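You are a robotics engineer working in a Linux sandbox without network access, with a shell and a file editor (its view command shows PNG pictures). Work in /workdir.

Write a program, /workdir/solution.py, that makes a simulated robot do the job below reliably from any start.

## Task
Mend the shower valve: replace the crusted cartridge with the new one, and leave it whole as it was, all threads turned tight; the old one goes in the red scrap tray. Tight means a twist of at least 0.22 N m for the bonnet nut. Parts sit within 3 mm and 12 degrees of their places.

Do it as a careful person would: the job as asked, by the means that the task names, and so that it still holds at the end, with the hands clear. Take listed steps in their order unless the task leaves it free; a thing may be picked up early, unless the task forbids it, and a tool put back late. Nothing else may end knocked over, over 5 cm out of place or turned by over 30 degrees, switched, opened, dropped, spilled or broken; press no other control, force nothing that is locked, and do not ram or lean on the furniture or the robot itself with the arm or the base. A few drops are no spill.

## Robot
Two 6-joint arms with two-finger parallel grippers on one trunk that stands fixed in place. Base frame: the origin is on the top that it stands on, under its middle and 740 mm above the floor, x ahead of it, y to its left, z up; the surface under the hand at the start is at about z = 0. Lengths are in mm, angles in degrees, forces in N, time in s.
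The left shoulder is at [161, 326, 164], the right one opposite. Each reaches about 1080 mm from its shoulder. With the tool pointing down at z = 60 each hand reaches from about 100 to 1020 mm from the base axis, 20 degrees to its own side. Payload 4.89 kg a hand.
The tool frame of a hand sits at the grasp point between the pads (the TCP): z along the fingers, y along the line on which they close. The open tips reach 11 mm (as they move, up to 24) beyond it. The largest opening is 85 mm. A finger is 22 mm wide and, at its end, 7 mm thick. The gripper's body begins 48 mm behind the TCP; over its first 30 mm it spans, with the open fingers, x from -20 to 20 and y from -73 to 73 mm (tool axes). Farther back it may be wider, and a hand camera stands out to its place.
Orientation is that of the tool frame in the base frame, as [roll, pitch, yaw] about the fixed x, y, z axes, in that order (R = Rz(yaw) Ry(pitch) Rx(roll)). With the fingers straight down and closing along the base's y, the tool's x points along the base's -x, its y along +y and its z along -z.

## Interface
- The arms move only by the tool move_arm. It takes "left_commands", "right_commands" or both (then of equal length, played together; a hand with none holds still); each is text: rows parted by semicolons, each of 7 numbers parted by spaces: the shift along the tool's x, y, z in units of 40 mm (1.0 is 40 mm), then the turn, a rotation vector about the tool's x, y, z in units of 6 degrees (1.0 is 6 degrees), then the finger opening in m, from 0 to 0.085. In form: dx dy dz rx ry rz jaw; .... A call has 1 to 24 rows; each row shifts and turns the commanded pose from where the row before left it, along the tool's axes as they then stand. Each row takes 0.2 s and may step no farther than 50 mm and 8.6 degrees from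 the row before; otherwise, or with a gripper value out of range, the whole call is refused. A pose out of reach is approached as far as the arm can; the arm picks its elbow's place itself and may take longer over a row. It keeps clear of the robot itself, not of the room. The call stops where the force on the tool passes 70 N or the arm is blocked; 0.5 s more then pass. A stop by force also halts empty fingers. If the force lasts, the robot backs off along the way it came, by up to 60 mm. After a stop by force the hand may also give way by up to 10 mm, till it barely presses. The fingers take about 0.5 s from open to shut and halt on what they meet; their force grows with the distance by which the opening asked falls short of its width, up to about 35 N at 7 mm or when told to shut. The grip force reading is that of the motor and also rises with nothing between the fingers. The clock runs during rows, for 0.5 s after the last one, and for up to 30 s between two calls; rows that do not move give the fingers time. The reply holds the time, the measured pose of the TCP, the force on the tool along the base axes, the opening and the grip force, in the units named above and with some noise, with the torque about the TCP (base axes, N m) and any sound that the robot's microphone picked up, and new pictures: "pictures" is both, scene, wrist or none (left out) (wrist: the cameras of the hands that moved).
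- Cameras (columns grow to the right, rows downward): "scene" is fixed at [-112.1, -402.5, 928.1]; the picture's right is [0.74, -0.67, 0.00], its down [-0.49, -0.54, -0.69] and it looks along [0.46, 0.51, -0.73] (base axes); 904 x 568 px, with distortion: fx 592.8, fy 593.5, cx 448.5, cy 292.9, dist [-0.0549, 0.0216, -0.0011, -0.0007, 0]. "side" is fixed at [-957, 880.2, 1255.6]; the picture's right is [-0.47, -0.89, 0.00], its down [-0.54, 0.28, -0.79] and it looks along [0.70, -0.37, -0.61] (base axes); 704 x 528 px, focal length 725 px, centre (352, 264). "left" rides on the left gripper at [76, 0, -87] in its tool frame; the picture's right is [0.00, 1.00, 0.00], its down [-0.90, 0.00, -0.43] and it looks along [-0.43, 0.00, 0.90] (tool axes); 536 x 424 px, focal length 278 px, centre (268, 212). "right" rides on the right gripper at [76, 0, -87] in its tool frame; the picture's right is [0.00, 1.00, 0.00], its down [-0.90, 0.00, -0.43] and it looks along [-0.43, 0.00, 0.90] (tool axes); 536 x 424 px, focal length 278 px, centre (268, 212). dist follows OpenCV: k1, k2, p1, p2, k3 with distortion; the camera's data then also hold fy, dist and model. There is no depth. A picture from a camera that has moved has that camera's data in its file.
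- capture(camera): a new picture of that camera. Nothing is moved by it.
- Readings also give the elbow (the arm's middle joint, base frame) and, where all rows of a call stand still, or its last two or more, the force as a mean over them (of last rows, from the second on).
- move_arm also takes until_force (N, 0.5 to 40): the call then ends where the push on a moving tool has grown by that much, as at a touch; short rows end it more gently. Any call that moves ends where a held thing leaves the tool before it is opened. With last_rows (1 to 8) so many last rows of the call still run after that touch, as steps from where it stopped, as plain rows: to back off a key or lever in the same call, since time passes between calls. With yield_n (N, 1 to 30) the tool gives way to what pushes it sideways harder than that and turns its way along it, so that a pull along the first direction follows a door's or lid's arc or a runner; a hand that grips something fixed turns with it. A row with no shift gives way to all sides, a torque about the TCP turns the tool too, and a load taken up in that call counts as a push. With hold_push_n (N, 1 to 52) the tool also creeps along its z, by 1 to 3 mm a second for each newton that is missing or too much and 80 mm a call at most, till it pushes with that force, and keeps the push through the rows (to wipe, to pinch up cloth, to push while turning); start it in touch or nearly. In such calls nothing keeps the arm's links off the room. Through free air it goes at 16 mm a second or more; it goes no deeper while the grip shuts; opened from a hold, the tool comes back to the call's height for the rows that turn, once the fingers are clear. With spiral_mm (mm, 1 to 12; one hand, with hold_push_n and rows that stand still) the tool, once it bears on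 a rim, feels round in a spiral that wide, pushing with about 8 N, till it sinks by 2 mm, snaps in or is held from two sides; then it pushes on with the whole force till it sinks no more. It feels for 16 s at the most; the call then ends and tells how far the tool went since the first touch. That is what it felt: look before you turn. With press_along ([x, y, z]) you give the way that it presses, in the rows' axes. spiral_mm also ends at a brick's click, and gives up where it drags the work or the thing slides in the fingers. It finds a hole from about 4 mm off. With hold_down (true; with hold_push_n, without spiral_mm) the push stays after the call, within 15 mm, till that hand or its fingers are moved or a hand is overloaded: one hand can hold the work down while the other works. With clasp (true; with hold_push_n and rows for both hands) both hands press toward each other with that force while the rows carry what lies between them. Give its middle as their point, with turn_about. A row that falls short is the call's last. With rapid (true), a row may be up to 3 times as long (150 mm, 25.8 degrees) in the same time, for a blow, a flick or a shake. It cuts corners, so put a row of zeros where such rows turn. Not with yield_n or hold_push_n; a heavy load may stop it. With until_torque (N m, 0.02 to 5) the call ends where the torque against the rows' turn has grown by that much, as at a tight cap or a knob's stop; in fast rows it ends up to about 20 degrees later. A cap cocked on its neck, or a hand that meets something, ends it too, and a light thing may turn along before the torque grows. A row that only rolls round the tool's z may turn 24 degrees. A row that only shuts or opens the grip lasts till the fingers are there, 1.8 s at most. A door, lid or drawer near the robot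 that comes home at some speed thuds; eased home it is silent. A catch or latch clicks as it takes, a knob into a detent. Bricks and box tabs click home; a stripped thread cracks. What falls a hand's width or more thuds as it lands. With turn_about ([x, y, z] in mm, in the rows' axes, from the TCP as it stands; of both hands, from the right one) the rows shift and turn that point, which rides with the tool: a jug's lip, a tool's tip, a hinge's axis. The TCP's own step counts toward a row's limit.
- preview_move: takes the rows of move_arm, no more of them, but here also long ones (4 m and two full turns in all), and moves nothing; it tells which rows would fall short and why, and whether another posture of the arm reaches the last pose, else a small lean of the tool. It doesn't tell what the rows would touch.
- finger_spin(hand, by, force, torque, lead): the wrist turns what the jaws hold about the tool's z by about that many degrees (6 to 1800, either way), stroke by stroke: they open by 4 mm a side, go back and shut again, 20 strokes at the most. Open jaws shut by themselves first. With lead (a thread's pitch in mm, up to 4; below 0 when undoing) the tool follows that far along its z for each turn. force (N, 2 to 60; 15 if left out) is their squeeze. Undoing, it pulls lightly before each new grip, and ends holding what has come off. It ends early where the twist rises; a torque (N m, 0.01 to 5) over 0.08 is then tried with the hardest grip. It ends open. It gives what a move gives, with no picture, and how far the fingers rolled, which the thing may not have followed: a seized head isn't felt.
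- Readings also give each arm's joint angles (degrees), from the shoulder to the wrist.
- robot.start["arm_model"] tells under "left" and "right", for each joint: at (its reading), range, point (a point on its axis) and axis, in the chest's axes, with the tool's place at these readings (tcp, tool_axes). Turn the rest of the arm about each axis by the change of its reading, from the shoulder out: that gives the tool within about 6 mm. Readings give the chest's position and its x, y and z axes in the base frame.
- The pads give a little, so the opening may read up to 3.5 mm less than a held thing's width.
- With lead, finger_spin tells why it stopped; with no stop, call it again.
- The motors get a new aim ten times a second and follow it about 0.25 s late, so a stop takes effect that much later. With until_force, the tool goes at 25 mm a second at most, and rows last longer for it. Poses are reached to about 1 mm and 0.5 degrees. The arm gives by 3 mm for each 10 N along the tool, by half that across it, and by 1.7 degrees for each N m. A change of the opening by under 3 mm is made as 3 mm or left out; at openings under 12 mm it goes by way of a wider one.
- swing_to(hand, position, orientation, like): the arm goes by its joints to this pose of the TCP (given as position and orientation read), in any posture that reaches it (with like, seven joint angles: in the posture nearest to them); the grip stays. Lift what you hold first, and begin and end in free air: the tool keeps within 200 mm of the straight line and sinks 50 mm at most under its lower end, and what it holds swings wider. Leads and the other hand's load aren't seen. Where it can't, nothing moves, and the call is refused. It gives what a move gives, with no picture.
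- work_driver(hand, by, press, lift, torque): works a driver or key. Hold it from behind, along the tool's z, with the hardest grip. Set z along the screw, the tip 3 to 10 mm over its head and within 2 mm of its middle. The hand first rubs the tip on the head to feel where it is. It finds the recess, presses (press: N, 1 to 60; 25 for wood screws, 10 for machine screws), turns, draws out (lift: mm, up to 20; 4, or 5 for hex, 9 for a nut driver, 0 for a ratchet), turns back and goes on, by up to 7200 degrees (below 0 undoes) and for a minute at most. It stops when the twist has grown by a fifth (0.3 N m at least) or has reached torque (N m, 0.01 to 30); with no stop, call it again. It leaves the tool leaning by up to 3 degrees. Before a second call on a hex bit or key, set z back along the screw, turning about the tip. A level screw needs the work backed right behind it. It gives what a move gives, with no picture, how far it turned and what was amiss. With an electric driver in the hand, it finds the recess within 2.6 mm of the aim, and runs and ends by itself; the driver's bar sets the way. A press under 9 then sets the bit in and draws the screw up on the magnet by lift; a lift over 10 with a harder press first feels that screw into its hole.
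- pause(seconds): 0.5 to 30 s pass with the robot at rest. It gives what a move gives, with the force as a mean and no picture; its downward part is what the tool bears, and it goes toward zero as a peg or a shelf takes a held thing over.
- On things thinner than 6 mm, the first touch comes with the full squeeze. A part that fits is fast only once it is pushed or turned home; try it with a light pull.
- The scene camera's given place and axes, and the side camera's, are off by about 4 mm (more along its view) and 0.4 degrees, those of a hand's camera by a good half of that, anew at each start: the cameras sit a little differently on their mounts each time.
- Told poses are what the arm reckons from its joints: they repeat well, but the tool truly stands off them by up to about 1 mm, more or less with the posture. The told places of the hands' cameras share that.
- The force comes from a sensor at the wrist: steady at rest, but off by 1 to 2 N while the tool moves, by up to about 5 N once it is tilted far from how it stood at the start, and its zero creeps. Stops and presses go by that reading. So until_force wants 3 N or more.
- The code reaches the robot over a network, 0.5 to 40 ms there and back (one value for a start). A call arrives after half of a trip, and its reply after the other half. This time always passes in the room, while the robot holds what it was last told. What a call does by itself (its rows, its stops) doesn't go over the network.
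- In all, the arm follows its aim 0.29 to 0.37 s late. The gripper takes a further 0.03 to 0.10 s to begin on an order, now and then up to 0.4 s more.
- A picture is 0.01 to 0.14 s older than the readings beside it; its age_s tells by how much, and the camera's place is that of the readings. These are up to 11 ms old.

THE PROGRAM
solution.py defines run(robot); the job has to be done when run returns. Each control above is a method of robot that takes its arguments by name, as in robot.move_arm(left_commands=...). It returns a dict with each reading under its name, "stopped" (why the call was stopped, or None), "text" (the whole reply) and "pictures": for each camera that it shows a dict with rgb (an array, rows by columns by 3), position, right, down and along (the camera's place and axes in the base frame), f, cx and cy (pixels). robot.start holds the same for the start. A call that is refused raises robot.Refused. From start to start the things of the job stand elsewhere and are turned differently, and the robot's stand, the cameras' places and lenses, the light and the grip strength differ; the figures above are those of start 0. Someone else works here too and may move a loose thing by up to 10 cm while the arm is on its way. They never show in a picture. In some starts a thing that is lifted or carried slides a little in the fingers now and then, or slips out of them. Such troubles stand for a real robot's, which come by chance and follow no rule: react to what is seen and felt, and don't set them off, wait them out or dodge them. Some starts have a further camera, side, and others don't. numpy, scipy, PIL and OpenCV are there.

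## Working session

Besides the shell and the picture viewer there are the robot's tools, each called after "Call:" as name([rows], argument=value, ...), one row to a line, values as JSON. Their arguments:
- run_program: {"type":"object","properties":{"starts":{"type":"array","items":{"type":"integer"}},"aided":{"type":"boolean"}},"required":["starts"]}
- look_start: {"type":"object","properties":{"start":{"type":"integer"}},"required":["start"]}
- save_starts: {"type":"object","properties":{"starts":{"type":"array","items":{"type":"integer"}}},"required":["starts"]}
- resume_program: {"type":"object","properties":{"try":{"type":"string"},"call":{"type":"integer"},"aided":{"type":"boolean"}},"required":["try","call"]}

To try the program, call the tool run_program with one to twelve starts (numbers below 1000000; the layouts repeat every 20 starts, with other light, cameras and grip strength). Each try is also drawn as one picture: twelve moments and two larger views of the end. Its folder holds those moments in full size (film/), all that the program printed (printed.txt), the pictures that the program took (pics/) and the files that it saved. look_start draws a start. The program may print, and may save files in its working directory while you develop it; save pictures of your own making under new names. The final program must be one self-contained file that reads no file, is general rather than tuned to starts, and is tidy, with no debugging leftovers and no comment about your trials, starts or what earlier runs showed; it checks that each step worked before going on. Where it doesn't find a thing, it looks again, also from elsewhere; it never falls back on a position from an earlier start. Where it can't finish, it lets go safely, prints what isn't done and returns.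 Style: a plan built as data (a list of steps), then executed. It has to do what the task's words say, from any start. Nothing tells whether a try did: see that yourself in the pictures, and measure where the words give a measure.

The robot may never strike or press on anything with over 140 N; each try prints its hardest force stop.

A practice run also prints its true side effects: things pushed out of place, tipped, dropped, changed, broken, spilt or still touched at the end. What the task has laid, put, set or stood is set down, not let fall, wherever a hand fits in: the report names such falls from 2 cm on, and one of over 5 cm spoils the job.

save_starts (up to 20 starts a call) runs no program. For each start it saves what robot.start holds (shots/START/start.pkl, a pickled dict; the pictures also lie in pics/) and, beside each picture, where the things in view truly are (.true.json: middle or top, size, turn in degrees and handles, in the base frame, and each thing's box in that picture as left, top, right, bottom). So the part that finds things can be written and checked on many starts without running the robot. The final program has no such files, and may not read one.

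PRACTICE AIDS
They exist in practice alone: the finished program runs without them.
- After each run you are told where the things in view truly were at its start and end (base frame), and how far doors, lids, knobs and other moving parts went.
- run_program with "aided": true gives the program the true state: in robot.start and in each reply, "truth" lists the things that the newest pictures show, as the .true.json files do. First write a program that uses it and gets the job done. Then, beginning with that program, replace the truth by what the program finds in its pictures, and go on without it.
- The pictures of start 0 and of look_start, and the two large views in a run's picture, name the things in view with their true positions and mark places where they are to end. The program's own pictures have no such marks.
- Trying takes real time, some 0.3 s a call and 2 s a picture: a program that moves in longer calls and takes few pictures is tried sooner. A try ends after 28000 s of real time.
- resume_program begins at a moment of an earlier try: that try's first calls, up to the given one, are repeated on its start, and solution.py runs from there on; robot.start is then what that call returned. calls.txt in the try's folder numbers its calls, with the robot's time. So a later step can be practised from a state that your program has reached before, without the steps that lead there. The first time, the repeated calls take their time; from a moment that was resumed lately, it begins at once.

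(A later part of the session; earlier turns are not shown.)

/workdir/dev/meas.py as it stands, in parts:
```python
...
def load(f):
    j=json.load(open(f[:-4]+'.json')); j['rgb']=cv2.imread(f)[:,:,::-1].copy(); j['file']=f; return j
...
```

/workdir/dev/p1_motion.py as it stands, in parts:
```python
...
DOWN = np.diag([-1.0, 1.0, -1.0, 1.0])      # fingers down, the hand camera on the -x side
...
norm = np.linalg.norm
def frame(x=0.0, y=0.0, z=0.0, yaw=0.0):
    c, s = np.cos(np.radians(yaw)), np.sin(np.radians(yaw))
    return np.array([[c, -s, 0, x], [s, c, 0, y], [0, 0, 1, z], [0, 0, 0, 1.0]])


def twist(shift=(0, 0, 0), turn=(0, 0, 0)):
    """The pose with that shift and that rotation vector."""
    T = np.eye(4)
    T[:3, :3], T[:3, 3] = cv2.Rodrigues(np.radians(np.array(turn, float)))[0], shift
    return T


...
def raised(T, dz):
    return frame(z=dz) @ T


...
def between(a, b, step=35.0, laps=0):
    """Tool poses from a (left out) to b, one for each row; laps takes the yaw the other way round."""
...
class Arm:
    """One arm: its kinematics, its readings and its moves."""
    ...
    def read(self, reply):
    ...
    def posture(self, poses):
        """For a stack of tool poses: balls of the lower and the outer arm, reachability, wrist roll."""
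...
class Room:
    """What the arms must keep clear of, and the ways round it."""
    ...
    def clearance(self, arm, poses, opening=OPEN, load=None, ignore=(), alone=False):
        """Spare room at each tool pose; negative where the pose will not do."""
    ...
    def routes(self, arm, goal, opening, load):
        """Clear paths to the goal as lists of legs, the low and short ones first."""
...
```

```bash
cd /workdir && ls && ls dev runs && cat dev/p1_motion.py
```

```text
dev
pics
runs
shots
solution.py
start0
dev:
a.png
aided.py
base.py
m4.npy
meas.py
meas2.py
mont.py
p1_motion.py
scenes0.png
scenes12.png
scenes18.png
scenes6.png
spy.py
tri.py

runs:
002_start4
003_start4
004_start4
005_start4
006_start4
007_start4
008_start4
009_start4
010_start0
010_start9
import itertools
from dataclasses import dataclass

import cv2
import numpy as np
from scipy.optimize import least_squares
from scipy.spatial.transform import Rotation as Rot


class Trouble(Exception):
    """A step did not work; it may be tried again after a new look."""


# ---------------------------------------------------------------------------------------------
# Poses: 4 x 4 matrices, in mm and degrees
# ---------------------------------------------------------------------------------------------

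DOWN = np.diag([-1.0, 1.0, -1.0, 1.0])      # fingers down, the hand camera on the -x side
inv = np.linalg.inv
norm = np.linalg.norm


def frame(x=0.0, y=0.0, z=0.0, yaw=0.0):
    c, s = np.cos(np.radians(yaw)), np.sin(np.radians(yaw))
    return np.array([[c, -s, 0, x], [s, c, 0, y], [0, 0, 1, z], [0, 0, 0, 1.0]])


def twist(shift=(0, 0, 0), turn=(0, 0, 0)):
    """The pose with that shift and that rotation vector."""
    T = np.eye(4)
    T[:3, :3], T[:3, 3] = cv2.Rodrigues(np.radians(np.array(turn, float)))[0], shift
    return T


def turn_of(T):
    return Rot.from_matrix(T[:3, :3]).as_rotvec(degrees=True)


def yaw_of(T):
    return np.degrees(np.arctan2(-T[0, 1], T[1, 1]))


def angle(a, b):
    return np.degrees(np.arccos(np.clip(np.dot(a, b) / norm(a) / norm(b), -1, 1)))


def tilt_of(T):
    return angle(T[:3, 2], (0, 0, 1))


def apply(T, points):
    """Points moved by one pose, or by each of a stack of poses."""
    return np.asarray(points, float) @ np.swapaxes(T[..., :3, :3], -1, -2) + T[..., None, :3, 3]


def raised(T, dz):
    return frame(z=dz) @ T


def wrap(degrees):
    return (degrees + 180) % 360 - 180


def lean_and_yaw(T):
    """A tool pose as a turn about the vertical, followed by a lean away from straight down."""
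    axis = np.cross((0, 0, -1), T[:3, 2])
    lean = axis / max(norm(axis), 1e-9) * angle((0, 0, -1), T[:3, 2])
    return lean, yaw_of(twist(turn=-lean) @ T)


def between(a, b, step=35.0, laps=0):
    """Tool poses from a (left out) to b, one for each row; laps takes the yaw the other way round."""
    (lean_a, yaw_a), (lean_b, yaw_b) = lean_and_yaw(a), lean_and_yaw(b)
    sweep, shift = wrap(yaw_b - yaw_a) + 360 * laps, b[:3, 3] - a[:3, 3]
    n = int(np.ceil(max(1, norm(shift) / step, (abs(sweep) + norm(lean_b - lean_a)) / 8)))
    return [twist(a[:3, 3] + t * shift, lean_a + t * (lean_b - lean_a)) @ frame(yaw=yaw_a + t * sweep) @ DOWN
            for t in np.arange(1, n + 1) / n]


# ---------------------------------------------------------------------------------------------
# Clearance: the robot as balls, the things around it as convex solids
# ---------------------------------------------------------------------------------------------

def solid(T, faces):
    """A convex solid from faces (nx, ny, nz, distance) given in the frame T."""
    faces = np.array(faces, float)
    normals = faces[:, :3] @ T[:3, :3].T
    return normals, faces[:, 3] + normals @ T[:3, 3]


def block(T, x0, x1, y0, y1, z0, z1, more=()):
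    return solid(T, [(-1, 0, 0, -x0), (1, 0, 0, x1), (0, -1, 0, -y0), (0, 1, 0, y1),
                     (0, 0, -1, -z0), (0, 0, 1, z1), *more])


def drum(T, r, z0, z1):
    sides = [(np.cos(a), np.sin(a), 0, r) for a in np.radians(np.arange(0, 360, 30))]
    return solid(T, sides + [(0, 0, -1, -z0), (0, 0, 1, z1)])


def distance_to(shape, points):
    return (points @ shape[0].T - shape[1]).max(-1)


def rod(a, b, radius, n):
    """n balls (x, y, z, radius) from a to b."""
    t = np.linspace(0, 1, n)[:, None]
    centres = np.asarray(a, float)[..., None, :] * (1 - t) + np.asarray(b, float)[..., None, :] * t
    return np.concatenate([centres, np.full(centres.shape[:-1] + (1,), float(radius))], -1)


def gap(balls, others):
    """The smallest distance between two sets of balls, for each pose."""
    apart = norm(balls[..., :, None, :3] - others[..., None, :, :3], axis=-1)
    return (apart - balls[..., :, None, 3] - others[..., None, :, 3]).min((-1, -2))


MAST = np.vstack([rod((0, 0, 30), (0, 0, 70), 50, 2), rod((-85, 0, 105), (70, 0, 105), 30, 6),
                  rod((-17, 0, 118), (-162, 0, 768), 24, 18), rod((-140, 0, 810), (-90, 0, 860), 60, 2)])
UPPER_ARM, FOREARM, WRIST_OFFSET, WRIST_LINK, TOOL_LENGTH, SHOULDER_Z = 425.0, 392.0, 134.0, 100.0, 242.0, 164.0
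ROBOT_MARGIN = 14.0
OPEN = 85.0


def tip_depth(opening):
    """How far the finger tips reach beyond the TCP."""
    return 24.0 - 13.0 * (opening / OPEN) ** 2


def hand_balls(opening):
    half, tip = opening / 2, tip_depth(opening)
    balls = [(0, 0, -80, 36), (0, 0, -120, 46), (0, 0, -160, 46), (0, 0, -200, 42),
             (80, 0, -94, 28), (52, 0, -114, 22), (-48, 0, -108, 22)]
    for s in (-1, 1):
        balls += [(x, s * (half + 3.5), tip - z, 5) for x in (-6, 6) for z in (5, 17)]
        balls += [(0, s * (half + 8), tip - 36, 13), (0, s * (half + 13), tip - 56, 17),
                  (0, s * (40 + half * 0.3), -68, 22)]
    return np.array(balls, float)


class Arm:
    """One arm: its kinematics, its readings and its moves."""

    def __init__(self, robot, side):
        self.robot, self.side = robot, side
        self.hand = 1 if side == 'right' else -1
        self.foot = np.array([*robot.start['arm_model'][side]['point'][0][:2], 0.0])
        self.read(robot.start)
        self.aim = self.pose.copy()         # the commanded pose, which the rows start from
        self.jaw = OPEN                     # the commanded opening

    def read(self, reply):
        self.reply = reply
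        self.pose = np.eye(4)
        self.pose[:3, :3] = Rot.from_euler('xyz', reply[self.side + '_orientation'], degrees=True).as_matrix()
        self.pose[:3, 3] = reply[self.side + '_position']
        self.force = np.array(reply[self.side + '_ft_force'], float)
        self.torque = np.array(reply[self.side + '_torque'], float)
        self.width = reply[self.side + '_gripper_width']
        return reply

    def heading(self, points):
        d = np.asarray(points, float) - self.foot
        reach = np.maximum(np.hypot(d[..., 0], d[..., 1]), WRIST_OFFSET)
        return np.arctan2(d[..., 1], d[..., 0]) - self.hand * np.arcsin(WRIST_OFFSET / reach)

    def posture(self, poses):
        """For a stack of tool poses: balls of the lower and the outer arm, reachability, wrist roll."""
        along, up = poses[:, :3, 2], np.array([0, 0, 1.0])
        wrist = poses[:, :3, 3] - TOOL_LENGTH * along
        h = self.heading(wrist)
        ahead = np.stack([np.cos(h), np.sin(h), 0 * h], 1)
        left = np.cross(up, ahead)
        inward = self.hand * left
        link = np.cross(along, left)
        bend = norm(link, axis=1)
        link /= np.maximum(bend, 1e-6)[:, None]
        shoulder = np.broadcast_to(self.foot + SHOULDER_Z * up, wrist.shape)
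        knuckle = wrist - WRIST_LINK * link - WRIST_OFFSET * inward
        out, rise = ((knuckle - shoulder) * ahead).sum(1), knuckle[:, 2] - SHOULDER_Z
        span = np.hypot(out, rise)
        lean = np.arctan2(out, rise) - np.arccos(np.clip(
            (UPPER_ARM ** 2 + span ** 2 - FOREARM ** 2) / (2 * UPPER_ARM * span), -1, 1))
        elbow = shoulder + UPPER_ARM * (np.sin(lean)[:, None] * ahead + np.cos(lean)[:, None] * up)
        roll = np.degrees(np.arctan2((poses[:, :3, 1] * link).sum(1), -(poses[:, :3, 0] * link).sum(1)))
        reachable = ((span > 128) & (span < 803) & (abs(roll) < 164) & (bend > 0.3) & (abs(np.degrees(h)) < 160)
                     & (norm((wrist - self.foot)[:, :2], axis=1) > WRIST_OFFSET + 25))
        lower = np.concatenate([
            rod(shoulder - 130 * up, shoulder + 20 * up, 62, 4),
            rod(shoulder + 60 * inward, shoulder + 158 * inward, 61, 4),
            rod(shoulder + 138 * inward, elbow + 138 * inward, 51, 12)], 1)
        outer = np.concatenate([
            rod(elbow + 27 * inward, elbow + 147 * inward, 56, 4),
            rod(elbow + 7 * inward, knuckle + 7 * inward, 42, 10),
            rod(knuckle - 13 * inward, knuckle + 127 * inward, 41, 4),
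            rod(wrist - 110 * link, wrist + 10 * link, 41, 4),
            rod(wrist - 20 * along, wrist + 20 * along, 41, 2)], 1)
        return lower, outer, reachable, roll

    def balls(self, poses, local):
        centres = apply(poses, local[:, :3])
        return np.concatenate([centres, np.broadcast_to(local[:, 3:], centres.shape[:2] + (1,))], -1)

    def body(self):
        poses = self.aim[None]
        return np.concatenate([*self.posture(poses)[:2], self.balls(poses, hand_balls(OPEN))], 1)[0]

    def rows(self, poses):
        rows = []
        for a, b in zip([self.aim, *poses], poses):
            step = inv(a) @ b
            rows.append(' '.join('%.6f' % v for v in (*step[:3, 3] / 40, *turn_of(step) / 6, self.jaw / 1000)))
        return {self.side + '_commands': ';'.join(rows)}

    def allowed(self, poses):
        """Whether the robot itself finds every pose of the path in reach."""
        stride = int(np.ceil(len(poses) / 24))
        try:
            reply = self.robot.preview_move(**self.rows(poses[::-stride][::-1]))
        except self.robot.Refused:
            return True
        return 'fall short' not in reply['text']

    def play(self, poses, **options):
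        """Moves through the poses, one row each. True if the move was stopped."""
        for first in range(0, len(poses), 24):
            part = poses[first:first + 24]
            asked = {k: v for k, v in options.items() if k != 'pictures' or first + 24 >= len(poses)}
            reply = self.read(self.robot.move_arm(**self.rows(part), **asked))
            if 'out of reach' in reply['text']:
                self.aim = self.pose.copy()
                raise Trouble('the %s arm fell short' % self.side)
            if reply['stopped']:
                line = part[-1][:3, 3] - self.aim[:3, 3]
                if 'until_force' not in options or norm(line) < 0.1 or 'as much as was asked' not in reply['stopped']:
                    self.aim = self.pose.copy()
                    raise Trouble(reply['stopped'])
                done = (self.pose[:3, 3] - self.aim[:3, 3]) @ line / (line @ line)
                self.aim = twist(done * line) @ self.aim
                return True
            self.aim = part[-1].copy()
        return False

    def trust_reading(self):
        """In free air the reading corrects the bookkeeping of the commanded pose."""
        error = inv(self.aim) @ self.pose
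        self.aim = self.aim @ twist(error[:3, 3] * (1 if norm(error[:3, 3]) > 2 else 0.6), turn_of(error) * 0.35)

    def line(self, goal, step=35.0, **options):
        return self.play(between(self.aim, goal, step), **options)

    def rest(self, rows=2, **options):
        return self.play([self.aim] * rows, **options)

    def grip(self, opening):
        self.jaw = opening
        self.rest(1)


class Room:
    """What the arms must keep clear of, and the ways round it."""

    def __init__(self, arms):
        self.arms = arms
        self.solids = {}                    # name -> list of convex solids

    def clearance(self, arm, poses, opening=OPEN, load=None, ignore=(), alone=False):
        """Spare room at each tool pose; negative where the pose will not do."""
        poses = np.asarray(poses)
        lower, outer, reachable, _ = arm.posture(poses)
        local = hand_balls(opening)
        fingers = arm.balls(poses, local)
        hand = fingers if load is None else arm.balls(poses, np.vstack([local, np.c_[load, np.full(len(load), 3.0)]]))
        whole = np.concatenate([lower[:, 4:], outer, hand], 1)
        others = [MAST] + [other.body() for other in self.arms if other is not arm and not alone]
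        spare = np.minimum(gap(np.concatenate([outer[:, -6:], hand], 1), lower), gap(whole, np.vstack(others)))
        spare = np.minimum(spare - ROBOT_MARGIN, 6 * ((fingers[..., 2] - fingers[..., 3]).min(1) - 1))
        for name, shapes in self.solids.items():
            if name not in ignore:
                for shape in shapes:
                    spare = np.minimum(spare, (distance_to(shape, whole[..., :3]) - whole[..., 3]).min(1) - 4)
        return np.where(reachable, spare, -1000.0)

    def routes(self, arm, goal, opening, load):
        """Clear paths to the goal as lists of legs, the low and short ones first."""
        start = arm.aim
        need = min(8.0, self.clearance(arm, [start, goal], opening, load).min() - 2)
        top = max(start[2, 3], goal[2, 3])
        middle = (start[:3, 3] + goal[:3, 3]) / 2
        ways = [(lift + 0.0, None) for lift in (0, 30, 70, 130, 200, 300)]
        ways += [(lift + reach, (reach * np.cos(a), reach * np.sin(a), lift)) for lift in (0, 70, 130, 200, 300)
                 for reach in (80, 160, 260) for a in np.radians(np.arange(0, 360, 45))]
        for lift, via in sorted(ways, key=lambda way: way[0]):
            height = top + (lift if via is None else via[2])
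            a, b = raised(start, height - start[2, 3]), raised(goal, height - goal[2, 3])
            for laps in (0, 1, -1):
                cruise = between(a, b, 35, laps)
                if via is not None:
                    bow = np.array([*via[:2], 0])
                    cruise = between(a, b, norm(b[:3, 3] - a[:3, 3]) * 30 / (norm(b[:3, 3] - a[:3, 3]) + np.pi * norm(bow)) + 1e-3, laps)
                    cruise = [twist(bow * np.sin(np.pi * (k + 1) / len(cruise))) @ T for k, T in enumerate(cruise)]
                legs = [leg for leg, (p, q) in ((between(start, a), (start, a)), (cruise, (0, 1)), (between(b, goal), (b, goal)))
                        if not np.allclose(p, q, atol=0.5)]
                path = np.array([start, *itertools.chain(*legs), goal])
                if abs(np.diff(arm.posture(path)[3])).max() > 60:
                    continue
                if self.clearance(arm, path[1:], opening, load).min() >= need:
                    yield legs
                break
```

```bash
cd /workdir && cat dev/spy.py dev/aided.py
```

```text
# ---- development only -------------------------------------------------------------------------
import pickle, time
np.set_printoptions(precision=2, suppress=True, linewidth=160)
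class Spy:
    def __init__(s, robot):
        s.r, s.start, s.Refused, s.n, s.tag, s.truth, s.time = robot, robot.start, robot.Refused, 0, '', {}, 0
        s.note(robot.start); s.calls = 0; s.hook = None
    def note(s, rep):
        for t in rep.get('truth') or []: s.truth[t['name']] = t
        s.time = rep.get('time', s.time)
    def __getattr__(s, name):
        def call(**kw):
            rep = getattr(s.r, name)(**kw); s.note(rep); s.calls += 1
            for cam, pic in (rep.get('pictures') or {}).items():
                if cam in ('left', 'right') and cam + '_position' in rep:
                    s.n += 1
                    d = dict(png=cv2.imencode('.png', pic['rgb'][:, :, ::-1])[1], cam=cam, tag=s.tag, truth=rep.get('truth'), call=s.calls,
                             p=rep[cam + '_position'], o=rep[cam + '_orientation'], w=rep[cam + '_gripper_width'], f=pic['f'], cx=pic['cx'], cy=pic['cy'])
                    pickle.dump(d, open('v%03d.pkl' % s.n, 'wb'))
            if 'text' in rep and name != 'preview_move':
                extra = [l for l in rep['text'].split('\n') if not l.startswith(('left_', 'right_', 'chest', 'time', 'left joints', 'right joints', 'stopped in row', 'taken'))]
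                if extra: print('   [%d %.0fs %s]' % (s.calls, s.time, name), ' | '.join(extra)[:230])
            if s.hook: s.hook(name, rep)
            return rep
        return call

NAMES = dict(handle='lever handle', sleeve='trim sleeve', nut='bonnet nut', old='crusted cartridge', new='new cartridge')
SEAT = dict(handle=97, sleeve=50, nut=55, old=36, new=36)
GRIP = dict(handle=24, sleeve=32, nut=25, old=58, new=58)
WIDTH = dict(handle=36, sleeve=60, nut=54, old=35, new=35)
HEIGHT = dict(handle=32, sleeve=44, nut=32, old=82, new=82)
def outline(n):
    a = np.radians(np.arange(0, 360, 45)); P = np.c_[WIDTH[n] / 2 * np.cos(a), WIDTH[n] / 2 * np.sin(a), 0 * a]
    return np.vstack([P, [(-74, 0, 20), (-45, 0, 20)]]) if n == 'handle' else P
def shapes(n, T):
    return [drum(T, WIDTH[n] / 2, 0, HEIGHT[n])] + ([block(T, -74, 0, -8, 8, 18, 32)] if n == 'handle' else [])

def run(robot):
    robot = Spy(robot)
    L, R = Arm(robot, 'left'), Arm(robot, 'right')
    room = Room([L, R]); held = {}
    def true(n):
        t = robot.truth[NAMES[n]]; yaw = t['yaw'] + 90
        return frame(*t['centre'][:2], t['foot_top_z'][0], yaw) @ frame(dict(handle=28, old=2, new=2).get(n, 0))
    last = {}
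    def hook(name, rep):
        if held and 'left_position' in rep:
            L.read(rep); n = held['n']; t = robot.truth[NAMES[n]]
            rel = np.r_[apply(inv(L.pose), [t['centre']])[0], t['tilt'], wrap(t['yaw'] - yaw_of(L.pose)), L.width]
            if 'rel' in held and (abs(rel - held['rel']) > [1.6, 1.6, 1.6, 1.5, 2.5, 1]).any() and name != 'finger_spin':
                print('  SLIDE', n, robot.tag, 'call', robot.calls, 't', robot.time, 'dt %.1f' % (robot.time - held['t']), L.pose[:3, 3], held['rel'], '->', rel, t['centre'])
                held['rel'] = rel
            held.setdefault('rel', rel)
    robot.hook = hook
    def travel(arm, goal, load=None):
        for legs in room.routes(arm, goal, arm.jaw or arm.width, load):
            path = [T for leg in legs for T in leg + leg[-1:]]
            if arm.allowed(path):
                arm.play(path); arm.trust_reading(); return
            print('  preview refused', robot.tag, goal[:3, 3], room.clearance(arm, path, arm.jaw or arm.width, load).min())
        raise Trouble('no way to %s' % goal[:3, 3])
    def snap(tag):
        robot.tag = tag; L.rest(1, pictures='wrist')
    def best(poses, **kw):
        c = room.clearance(L, poses, **kw); return c
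    for arm in (L, R): arm.line(raised(arm.aim, max(0, 380 - arm.aim[2, 3])))
    h = np.radians(45)
    travel(R, frame(60 + 190 * np.cos(h) - 134 * np.sin(h), -420 + 190 * np.sin(h) + 134 * np.cos(h), 680, 45) @ DOWN)
    for x, y, yaw in ((350, 400, -90), (350, 150, -90), (350, -80, -90), (330, 100, 0)):
        travel(L, frame(x, y, 380, yaw) @ DOWN); snap('survey')
    t = robot.truth['trim sleeve']; V = frame(*t['centre'][:2])
    t = robot.truth['leaflet']; F = frame(*t['centre'][:2], 0, t['yaw'] + 90) @ frame(-96)
    room.solids['leaflet'] = [block(F, 0, 193, -210, 210, 0, 265, [(-.87, 0, .49, 0)])]
    t = robot.truth['red scrap tray']; TR = frame(*t['top'][:2], 0, t['yaw'])
    room.solids['tray'] = [block(TR, -65, 65, -80, 80, 0, 30)]
    room.solids['board'] = [block(V, -85, 85, -120, 120, 0, 36), drum(V, 60, 0, 50)]
    room.solids['valve'] = [drum(V, 22, 0, 66), drum(V, 7, 0, 118)]
    for n in ('handle', 'sleeve', 'new'): room.solids[n] = shapes(n, true(n))
    for yaw in (100, 10, -80, -170):
        T = V @ frame(0, 0, 175, yaw) @ DOWN
        if best([T])[0] > 0: travel(L, T); snap('calib')
        else: print('no calib view', yaw, best([T]))
    def look(n, T):
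        k = 0
        for yaw in (-45, 45, -135, 0, -90, 90, 180):
            for back in ((0, 40)[k % 2],):
                P = frame(*T[:2, 3], T[2, 3] + HEIGHT[n] + 45, yaw) @ frame(back) @ DOWN
                if k < 2 and best([P])[0] > 0: travel(L, P); snap('look ' + n); k += 1
    def pick(n, T, turns, to=None, lift=15):
        C = [(T @ frame(0, 0, GRIP[n], a) @ DOWN, a) for a in turns]
        op = min(85, WIDTH[n] + 22)
        c = np.minimum(best([P for P, _ in C], opening=op, ignore=(n, 'valve', 'board') if T[2, 3] > 20 else (n,)), best([raised(P, 60) for P, _ in C], opening=op, ignore=(n, 'valve')))
        if to is not None: c = np.minimum(c, best([to @ frame(0, 0, GRIP[n], a) @ DOWN for _, a in C], opening=op, ignore=(n, 'valve', 'board')))
        k = np.argmax(np.minimum(c, 20) - 0.01 * abs(np.array(turns))); P, a = C[k]; print('pick', n, T[:3, 3], 'turn', a, 'clear %.0f' % c[k])
        L.jaw = op
        travel(L, raised(P, max(HEIGHT[n], 118 - T[2, 3] if T[2, 3] > 20 else 0) - GRIP[n] + 38)); snap('over ' + n)
        t2 = true(n)
        if norm(t2[:2, 3] - T[:2, 3]) > 4:
            print('  MOVED', n, T[:3, 3], yaw_of(T), '->', t2[:3, 3], yaw_of(t2), 'call', robot.calls); room.solids[n] = shapes(n, t2); look(n, t2); return pick(n, t2, turns, to, lift)
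        L.line(P); snap('at ' + n); L.grip(0); snap('held ' + n)
        if L.width < WIDTH[n] - 6: raise Trouble('missed ' + n + str(true(n)[:3, 3]))
        room.solids.pop(n, None); held.update(n=n, t=robot.time); held.pop('rel', None); hook('x', L.reply)
        G = inv(L.pose) @ T
        return G
    def lift(n, G, z):
        L.line(raised(L.aim, z - (L.aim @ G)[2, 3]), 12); snap('held ' + n)
        if L.width < WIDTH[n] - 6: raise Trouble('lost ' + n + str(robot.truth[NAMES[n]]))
    def put(n, G, T, hover):
        travel(L, raised(T @ inv(G), hover), apply(G, outline(n))); snap('held ' + n)
        if L.width < WIDTH[n] - 6: raise Trouble('lost ' + n + str(robot.truth[NAMES[n]]))
        L.line(raised(T @ inv(G), hover)); L.trust_reading()
        for k in range(4):
            L.line(raised(T @ inv(G), -5), 5, until_force=5 if T[2, 3] < 20 else 10)
            err = (L.pose @ G)[2, 3] - T[2, 3]
            if err < 3: break
            print('  stuck', n, err, L.force); L.line(twist(L.force * [.2, .2, 0]) @ raised(L.aim, .5))
        print('put', n, T[:3, 3], 'err %.1f' % err, L.force)
    def release(n):
        held.clear(); L.grip(min(85, WIDTH[n] + 22)); L.line(raised(L.aim, 70)); snap('after ' + n); print('   now', robot.truth[NAMES[n]])
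        room.solids[n] = shapes(n, true(n))
    def spot(n, G):
        C = [frame(x, y, 0, yaw) for x in range(120, 520, 25) for y in range(-300, 600, 25) for yaw in (0, -60)]
        P = np.array([T[:3, 3] for T in C]); free = np.min([distance_to(s, P + [0, 0, 10]) for S in room.solids.values() for s in S], 0)
        C = [T for T, f in zip(C, free) if f > 75]
        c = best([T @ inv(G) for T in C], load=apply(G, outline(n)))
        return C[np.argmax([min(ci, 30) * 5 - norm(T[:2, 3] - V[:2, 3]) for ci, T in zip(c, C)])]
    def spin(**kw):
        L.read(robot.finger_spin(hand='left', **kw)); L.aim = L.pose.copy(); return L.reply['stopped']
    try:
        for n in ('handle', 'sleeve', 'nut', 'old'):
            G = pick(n, raised(V, SEAT[n]), [0])
            if n == 'nut':
                held.clear()
                for k in range(3):
                    if spin(by=-1800, force=30, lead=-1.5): break
                L.jaw = 0; snap('held nut'); T = true(n); T = frame(*V[:2, 3], T[2, 3], yaw_of(L.pose)); G = inv(L.pose) @ T
                held.update(n=n, t=robot.time); hook('x', L.reply)
            lift(n, G, 133 if n != 'old' else 82)
            if n == 'old':
                room.solids['valve'].pop()
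                C = [TR @ frame(x, y, 4) @ frame(yaw=yaw - yaw_of(TR)) for x in (-25, 0, 25) for y in (-40, 0, 40) for yaw in (0, 60, -60, -120)]
                c = np.minimum(best([T @ inv(G) for T in C], opening=57, ignore=('tray',)), best([raised(T, 80) @ inv(G) for T in C], opening=57))
                k = np.argmax([min(ci, 20) * 5 - norm(T[:2, 3] - TR[:2, 3]) for ci, T in zip(c, C)]); print('tray clear', c[k])
                put(n, G, C[k], 45)
            else: put(n, G, spot(n, G), 18)
            release(n)
        for n in ('new', 'nut', 'sleeve', 'handle'):
            look(n, true(n))
            T = true(n); S = raised(V, SEAT[n] + (5 if n == 'nut' else 0))
            if n == 'nut': T = frame(*T[:3, 3])
            G = pick(n, T, [0, 180] if n == 'handle' else list(range(-180, 180, 15)), S)
            lift(n, G, 18)
            put(n, G, S, (82 if n == 'new' else 133) - S[2, 3])
            if n == 'new': room.solids['valve'].append(drum(V, 7, 0, 118))
            if n == 'nut':
                held.clear()
                for k in range(3):
                    if spin(by=1800, force=30, lead=1.5, torque=0.4): break
            release(n)
    except Trouble as e:
        print('TROUBLE', e, 'call', robot.calls)
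        snap('trouble')
```

```bash
cd /workdir && cat dev/meas.py dev/mont.py; cat runs/010_start9/printed.txt
```

```text
import json, glob, numpy as np, cv2
from scipy.optimize import least_squares
from scipy.spatial.transform import Rotation as Rot
def load(f):
    j=json.load(open(f[:-4]+'.json')); j['rgb']=cv2.imread(f)[:,:,::-1].copy(); j['file']=f; return j
def proj(pic,P,m):
    A=np.array([pic['right'],pic['down'],pic['along']]); 
    c=Rot.from_rotvec(np.radians(m[3:6])).apply((np.atleast_2d(P)-pic['position'])@A.T-m[:3])
    return c[:,:2]/c[:,2:]*pic['f']+[pic['cx']-.5,pic['cy']-.5]
def back(pic,uv,m,z=None,plane=None):
    A=np.array([pic['right'],pic['down'],pic['along']])
    d=Rot.from_rotvec(np.radians(m[3:6])).inv().apply([(uv[0]-pic['cx']+.5)/pic['f'],(uv[1]-pic['cy']+.5)/pic['f'],1])@A
    C=pic['position']+m[:3]@A
    ax,val=(2,z) if z is not None else plane
    return C+d*(val-C[ax])/d[ax]
def edges(pic,P,T,m,w):
    img=cv2.GaussianBlur(pic['rgb'].astype(np.float32),(0,0),.7)
    u=proj(pic,P,m); t=proj(pic,P+.1*T,m)-u; t/=np.linalg.norm(t,axis=1)[:,None]; n=t[:,::-1]*[1,-1]
    s=np.arange(-w-.5,w+.51,.25); g=u[:,None]+s[None,:,None]*n[:,None]
    pr=sum(cv2.remap(img,(g[...,0]+k*t[:,None,0]).astype('f4'),(g[...,1]+k*t[:,None,1]).astype('f4'),cv2.INTER_CUBIC) for k in(-1,0,1))/3
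    d=np.linalg.norm(pr[:,4:]-pr[:,:-4],axis=2); s=s[2:-2]; k=d.argmax(1)
    ok=(d.max(1)>8)&(k>0)&(k<len(s)-1)&(u[:,0]>6)&(u[:,0]<530)&(u[:,1]>6)&((u[:,1]<235)|((abs(u[:,0]-268)<30)&(u[:,1]<380)))
    k=k.clip(1,len(s)-2); i=np.arange(len(u)); a,b,c=d[i,k-1],d[i,k],d[i,k+1]
    off=s[k]+.25*.5*(a-c)/np.minimum(a-2*b+c,-1e-6)
    return u+off[:,None]*n,n,ok
def circ(r,z,n=72,c=(0,0)):
    a=np.linspace(0,2*np.pi,n,endpoint=False); return np.c_[c[0]+r*np.cos(a),c[1]+r*np.sin(a),a*0+z],np.c_[-np.sin(a),np.cos(a),a*0]
def seg(a,b,n=20):
    a,b=np.array(a,float),np.array(b,float); t=(np.arange(n)+.5)/n; return a+t[:,None]*(b-a),np.tile((b-a)/np.linalg.norm(b-a),(n,1))
def cat(*L): return np.vstack([l[0] for l in L]),np.vstack([l[1] for l in L])
if __name__=='__main__':
    F=['runs/007_start4/pics/%03d_right.png'%k for k in (65,79,82,87,88,89,90,94)]+['runs/002_start4/pics/016_right.png','runs/002_start4/pics/018_right.png','runs/005_start4/pics/060_right.png','runs/005_start4/pics/064_right.png','runs/005_start4/pics/088_right.png']
    pics=[load(f) for f in F]
    m=np.zeros(6)
    print(back(pics[0],(80,65),m,12),back(pics[0],(466,64),m,12),back(pics[0],(176,200),m,50),back(pics[0],(370,200),m,50))
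    def model(x):
        vx,vy,yaw,r,zp,bx0,bx1,by,zb=x[6:]
        P,T=cat(circ(r,zp),seg((-bx0,-by,zb),(-bx0,by,zb)),seg((bx1,-by,zb),(bx1,by,zb)),seg((-bx0,by,zb),(bx1,by,zb)),seg((-bx0,-by,zb),(bx1,-by,zb)))
        R=Rot.from_euler('z',yaw,degrees=True); return R.apply(P)+[vx,vy,0],R.apply(T)
    x=np.r_[np.zeros(6),310,190,0,56,50,90,75,120,12]
    for w in (14,10,6,3,2,2):
        P,T=model(x); M=[edges(p,P,T,x[:6],w) for p in pics]
        def res(x):
            P,T=model(x)
            return np.concatenate([((proj(p,P,x[:6])-q)*n).sum(1)[ok] for p,(q,n,ok) in zip(pics,M)]+[[(x[10]-50)*100]])
        o=least_squares(res,x,loss='cauchy',f_scale=w/8); x=o.x
        print(w,x.round(2),np.median(abs(o.fun)).round(3))
    np.save('dev/m4.npy',x[:6])
import sys
from PIL import Image, ImageDraw
def mont(files, out, cols=3, scale=1.0, crop=None):
    ims=[Image.open(f).convert('RGB') for f in files]
    if crop: ims=[i.crop(crop) for i in ims]
    w,h=int(max(i.size[0] for i in ims)*scale),int(max(i.size[1] for i in ims)*scale)
    W=Image.new('RGB',(w*min(cols,len(ims)),h*((len(ims)+cols-1)//cols)))
    for k,(i,f) in enumerate(zip(ims,files)):
        i=i.resize((int(i.size[0]*scale),int(i.size[1]*scale)),Image.LANCZOS)
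        ImageDraw.Draw(i).text((3,3),f.replace('runs/','').replace('/pics',''),fill=(255,255,0))
        W.paste(i,((k%cols)*w,(k//cols)*h))
    W.save(out)
if __name__=='__main__':
    import argparse
    a=argparse.ArgumentParser(); a.add_argument('f',nargs='+'); a.add_argument('-c',type=int,default=3); a.add_argument('-s',type=float,default=1); a.add_argument('-x',type=int,nargs=4); a.add_argument('-o',default='dev/a.png')
    a=a.parse_args(); mont(a.f,a.o,a.c,a.s,a.x)
Traceback (most recent call last):
  File "solution.py", line 379, in run
    travel(R, frame(60 + 190 * np.cos(h) - 134 * np.sin(h), -420 + 190 * np.sin(h) + 134 * np.cos(h), 680, 45) @ DOWN)
    ~~~~~~^^^^^^^^^^^^^^^^^^^^^^^^^^^^^^^^^^^^^^^^^^^^^^^^^^^^^^^^^^^^^^^^^^^^^^^^^^^^^^^^^^^^^^^^^^^^^^^^^^^^^^^^^^^^
  File "solution.py", line 372, in travel
    raise Trouble('no way to %s' % goal[:3, 3])
<run_path>.Trouble: no way to [  99.6 -190.9  680. ]
```

```bash
cd /workdir && cat > dev/t_route.py <<'EOF'
import pickle, sys
exec(open('dev/p1_motion.py').read())
np.set_printoptions(precision=1, suppress=True, linewidth=160)
class Rb: pass
for s in (0,9):
    r=Rb(); r.start=pickle.load(open('shots/%d/start.pkl'%s,'rb'))
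    L,R=Arm(r,'left'),Arm(r,'right'); room=Room([L,R])
    for arm in (L,R): arm.aim=raised(arm.aim,max(0,380-arm.aim[2,3]))
    h=np.radians(45)
    G=frame(60 + 190 * np.cos(h) - 134 * np.sin(h), -420 + 190 * np.sin(h) + 134 * np.cos(h), 680, 45) @ DOWN
    print(R.aim[:3,3], L.aim[:3,3], room.clearance(R,[R.aim,G]), R.posture(np.array([R.aim,G]))[2:])
    p=between(R.aim,G); print(room.clearance(R,p))
    print(r.start['left_position'], r.start['right_position'], r.start['left_orientation'], r.start['right_orientation'])
for s in range(20):
    d=pickle.load(open('shots/%d/start.pkl'%s,'rb')); print(s,d['left_position'], d['right_position'], d['left_orientation'], d['right_orientation'], d['arm_model']['left']['point'][0], d['chest position'] if 'chest position' in d else '')
EOF
python3 dev/t_route.py
```

```text
[ 513.  -281.9  380. ] [433.4 627.7 380. ] [159.5 147.6] (array([ True,  True]), array([0.5, 0. ]))
[159.  158.6 158.2 157.8 157.5 157.4 157.5 157.9 159.  160.9 164.2 169.3 176.9 175.9 147.6]
[433.4, 627.7, 353.9] [513.0, -281.9, 272.1] [-180.0, 0.0, 180.0] [-180.0, 0.0, -180.0]
[ 477.4 -383.7  380. ] [474.2  21.1 386.4] [169.2 147.6] (array([ True,  True]), array([-13.6,   0. ]))
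[168.3 166.9 161.1 159.1 160.6 163.  160.9 159.  157.7 157.5 159.3 164.1 172.7 178.7 147.6]
[474.2, 21.1, 386.4] [477.4, -383.7, 294.2] [-180.0, 0.0, -179.9] [-179.8, -0.1, -179.9]
0 [433.4, 627.7, 353.9] [513.0, -281.9, 272.1] [-180.0, 0.0, 180.0] [-180.0, 0.0, -180.0] [60.0, 420.0, 0.0] [-0.0, 0.1, 163.8]
1 [612.7, 243.6, 299.9] [627.4, -222.6, 321.3] [-180.0, 0.0, -180.0] [-180.0, 0.0, -180.0] [60.0, 420.0, 0.0] [-0.2, 0.0, 164.0]
2 [636.5, 289.9, 305.9] [514.1, -224.3, 297.8] [180.0, 0.0, -180.0] [-180.0, 0.0, 180.0] [60.0, 420.0, 0.0] [-0.1, 0.0, 164.1]
3 [531.5, 179.8, 353.7] [641.2, -429.0, 299.4] [180.0, 0.0, 180.0] [180.0, 0.0, 180.0] [60.0, 420.0, 0.0] [-0.0, -0.0, 164.0]
4 [454.7, 582.8, 337.1] [467.0, 84.6, 353.6] [180.0, 0.0, 180.0] [-180.0, 0.1, 180.0] [60.0, 420.0, 0.0] [-0.0, 0.1, 164.1]
5 [386.2, 462.0, 287.4] [383.3, 61.4, 342.1] [-180.0, 0.0, -179.9] [-180.0, 0.0, -179.9] [60.0, 420.0, 0.0] [0.1, 0.1, 164.0]
6 [518.6, 434.3, 347.5] [558.3, -53.0, 276.2] [180.0, 0.0, 180.0] [-180.0, 0.0, -180.0] [60.0, 420.0, 0.0] [-0.0, 0.1, 164.2]
7 [621.7, 310.4, 346.5] [592.8, -345.7, 298.6] [-180.0, 0.0, 180.0] [180.0, 0.0, -180.0] [60.0, 420.0, 0.0] [0.0, 0.1, 164.1]
8 [365.4, 476.0, 280.1] [388.6, 7.5, 353.9] [180.0, 0.0, 180.0] [180.0, 0.0, 180.0] [60.0, 420.0, 0.0] [0.0, -0.1, 164.1]
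9 [474.2, 21.1, 386.4] [477.4, -383.7, 294.2] [-180.0, 0.0, -179.9] [-179.8, -0.1, -179.9] [60.0, 420.0, 0.0] [-0.1, -0.1, 164.0]
10 [489.7, 551.6, 335.5] [467.5, 81.8, 351.1] [180.0, 0.0, 180.0] [-180.0, 0.0, 180.0] [60.0, 420.0, 0.0] [0.1, -0.0, 164.0]
11 [551.6, 331.0, 359.8] [551.3, -105.0, 317.1] [-180.0, 0.0, 179.9] [-180.0, 0.0, -180.0] [60.0, 420.0, 0.0] [0.0, -0.1, 164.0]
12 [465.3, 94.3, 375.4] [467.1, -402.2, 302.7] [-180.0, 0.0, -179.9] [-179.9, 0.0, -179.9] [60.0, 420.0, 0.0] [-0.1, -0.1, 164.0]
13 [351.0, 489.4, 335.5] [561.3, 14.4, 311.1] [180.0, 0.0, -180.0] [180.0, 0.1, -180.0] [60.0, 420.0, 0.0] [-0.2, -0.1, 164.1]
14 [550.8, 107.6, 290.2] [478.0, -293.8, 373.6] [-180.0, 0.0, -180.0] [-180.0, 0.0, -180.0] [60.0, 420.0, 0.0] [-0.2, -0.0, 164.1]
15 [514.2, 225.2, 379.1] [522.1, -204.1, 316.9] [-180.0, 0.1, -180.0] [179.9, 0.1, -180.0] [60.0, 420.0, 0.0] [-0.0, -0.1, 163.9]
16 [350.9, 519.2, 339.2] [384.8, 52.9, 372.2] [-180.0, 0.0, -180.0] [-180.0, 0.0, 180.0] [60.0, 420.0, 0.0] [0.1, 0.0, 164.2]
17 [607.8, 268.1, 316.0] [506.6, -240.8, 377.2] [-179.9, 0.0, -180.0] [-180.0, -0.1, 180.0] [60.0, 420.0, 0.0] [0.1, -0.0, 164.0]
18 [594.8, 100.1, 279.6] [443.1, -403.8, 368.2] [-180.0, 0.0, -180.0] [-179.8, -0.1, -179.7] [60.0, 420.0, 0.0] [-0.1, 0.2, 164.1]
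19 [457.2, 128.1, 383.7] [597.6, -391.3, 335.6] [180.0, 0.0, -180.0] [-179.9, -0.1, 180.0] [60.0, 420.0, 0.0] [-0.0, 0.1, 164.0]
```

```bash
cd /workdir && python3 - <<'EOF'
s=open('dev/p1_motion.py').read()
i=s.index("    def routes(")
s=s[:i]+'''    def routes(self, arm, goal, opening, load):
        """Clear paths to the goal as lists of legs, the low and short ones first."""
        start = arm.aim
        need = min(8.0, self.clearance(arm, [start, goal], opening, load).min() - 2)
        rise, distance = goal[2, 3] - start[2, 3], norm(goal[:3, 3] - start[:3, 3])
        lifts = [(0, 0)] + [(max(rise, 0) + dz, max(-rise, 0) + dz) for dz in (0, 30, 70, 130, 200, 300)]
        bows = [np.zeros(3)] + [frame(yaw=a)[:3, 0] * size for size in (80, 160, 260) for a in range(0, 360, 45)]
        for (up, down), bow in sorted(itertools.product(lifts, bows), key=lambda way: min(way[0]) + norm(way[1])):
            a, b = raised(start, up), raised(goal, down)
            for laps in (0, 1, -1):
                cruise = between(a, b, 35 * (distance + 1) / (distance + 1 + np.pi * norm(bow)), laps)
                cruise = [twist(bow * np.sin(np.pi * (k + 1) / len(cruise))) @ T for k, T in enumerate(cruise)]
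                legs = [between(start, a)] * int(up > 1) + [cruise] + [between(b, goal)] * int(down > 1)
                path = np.array([start, *itertools.chain(*legs)])
                if abs(np.diff(arm.posture(path)[3])).max() < 60:
                    path = np.concatenate([path[1:], (path[1:] + path[:-1]) / 2])
                    if self.clearance(arm, path, opening, load).min() >= need:
                        yield legs
                    break
'''
open('dev/p1_motion.py','w').write(s)
EOF
cat dev/p1_motion.py dev/spy.py dev/aided.py > solution.py
```

```text
(no output)
```

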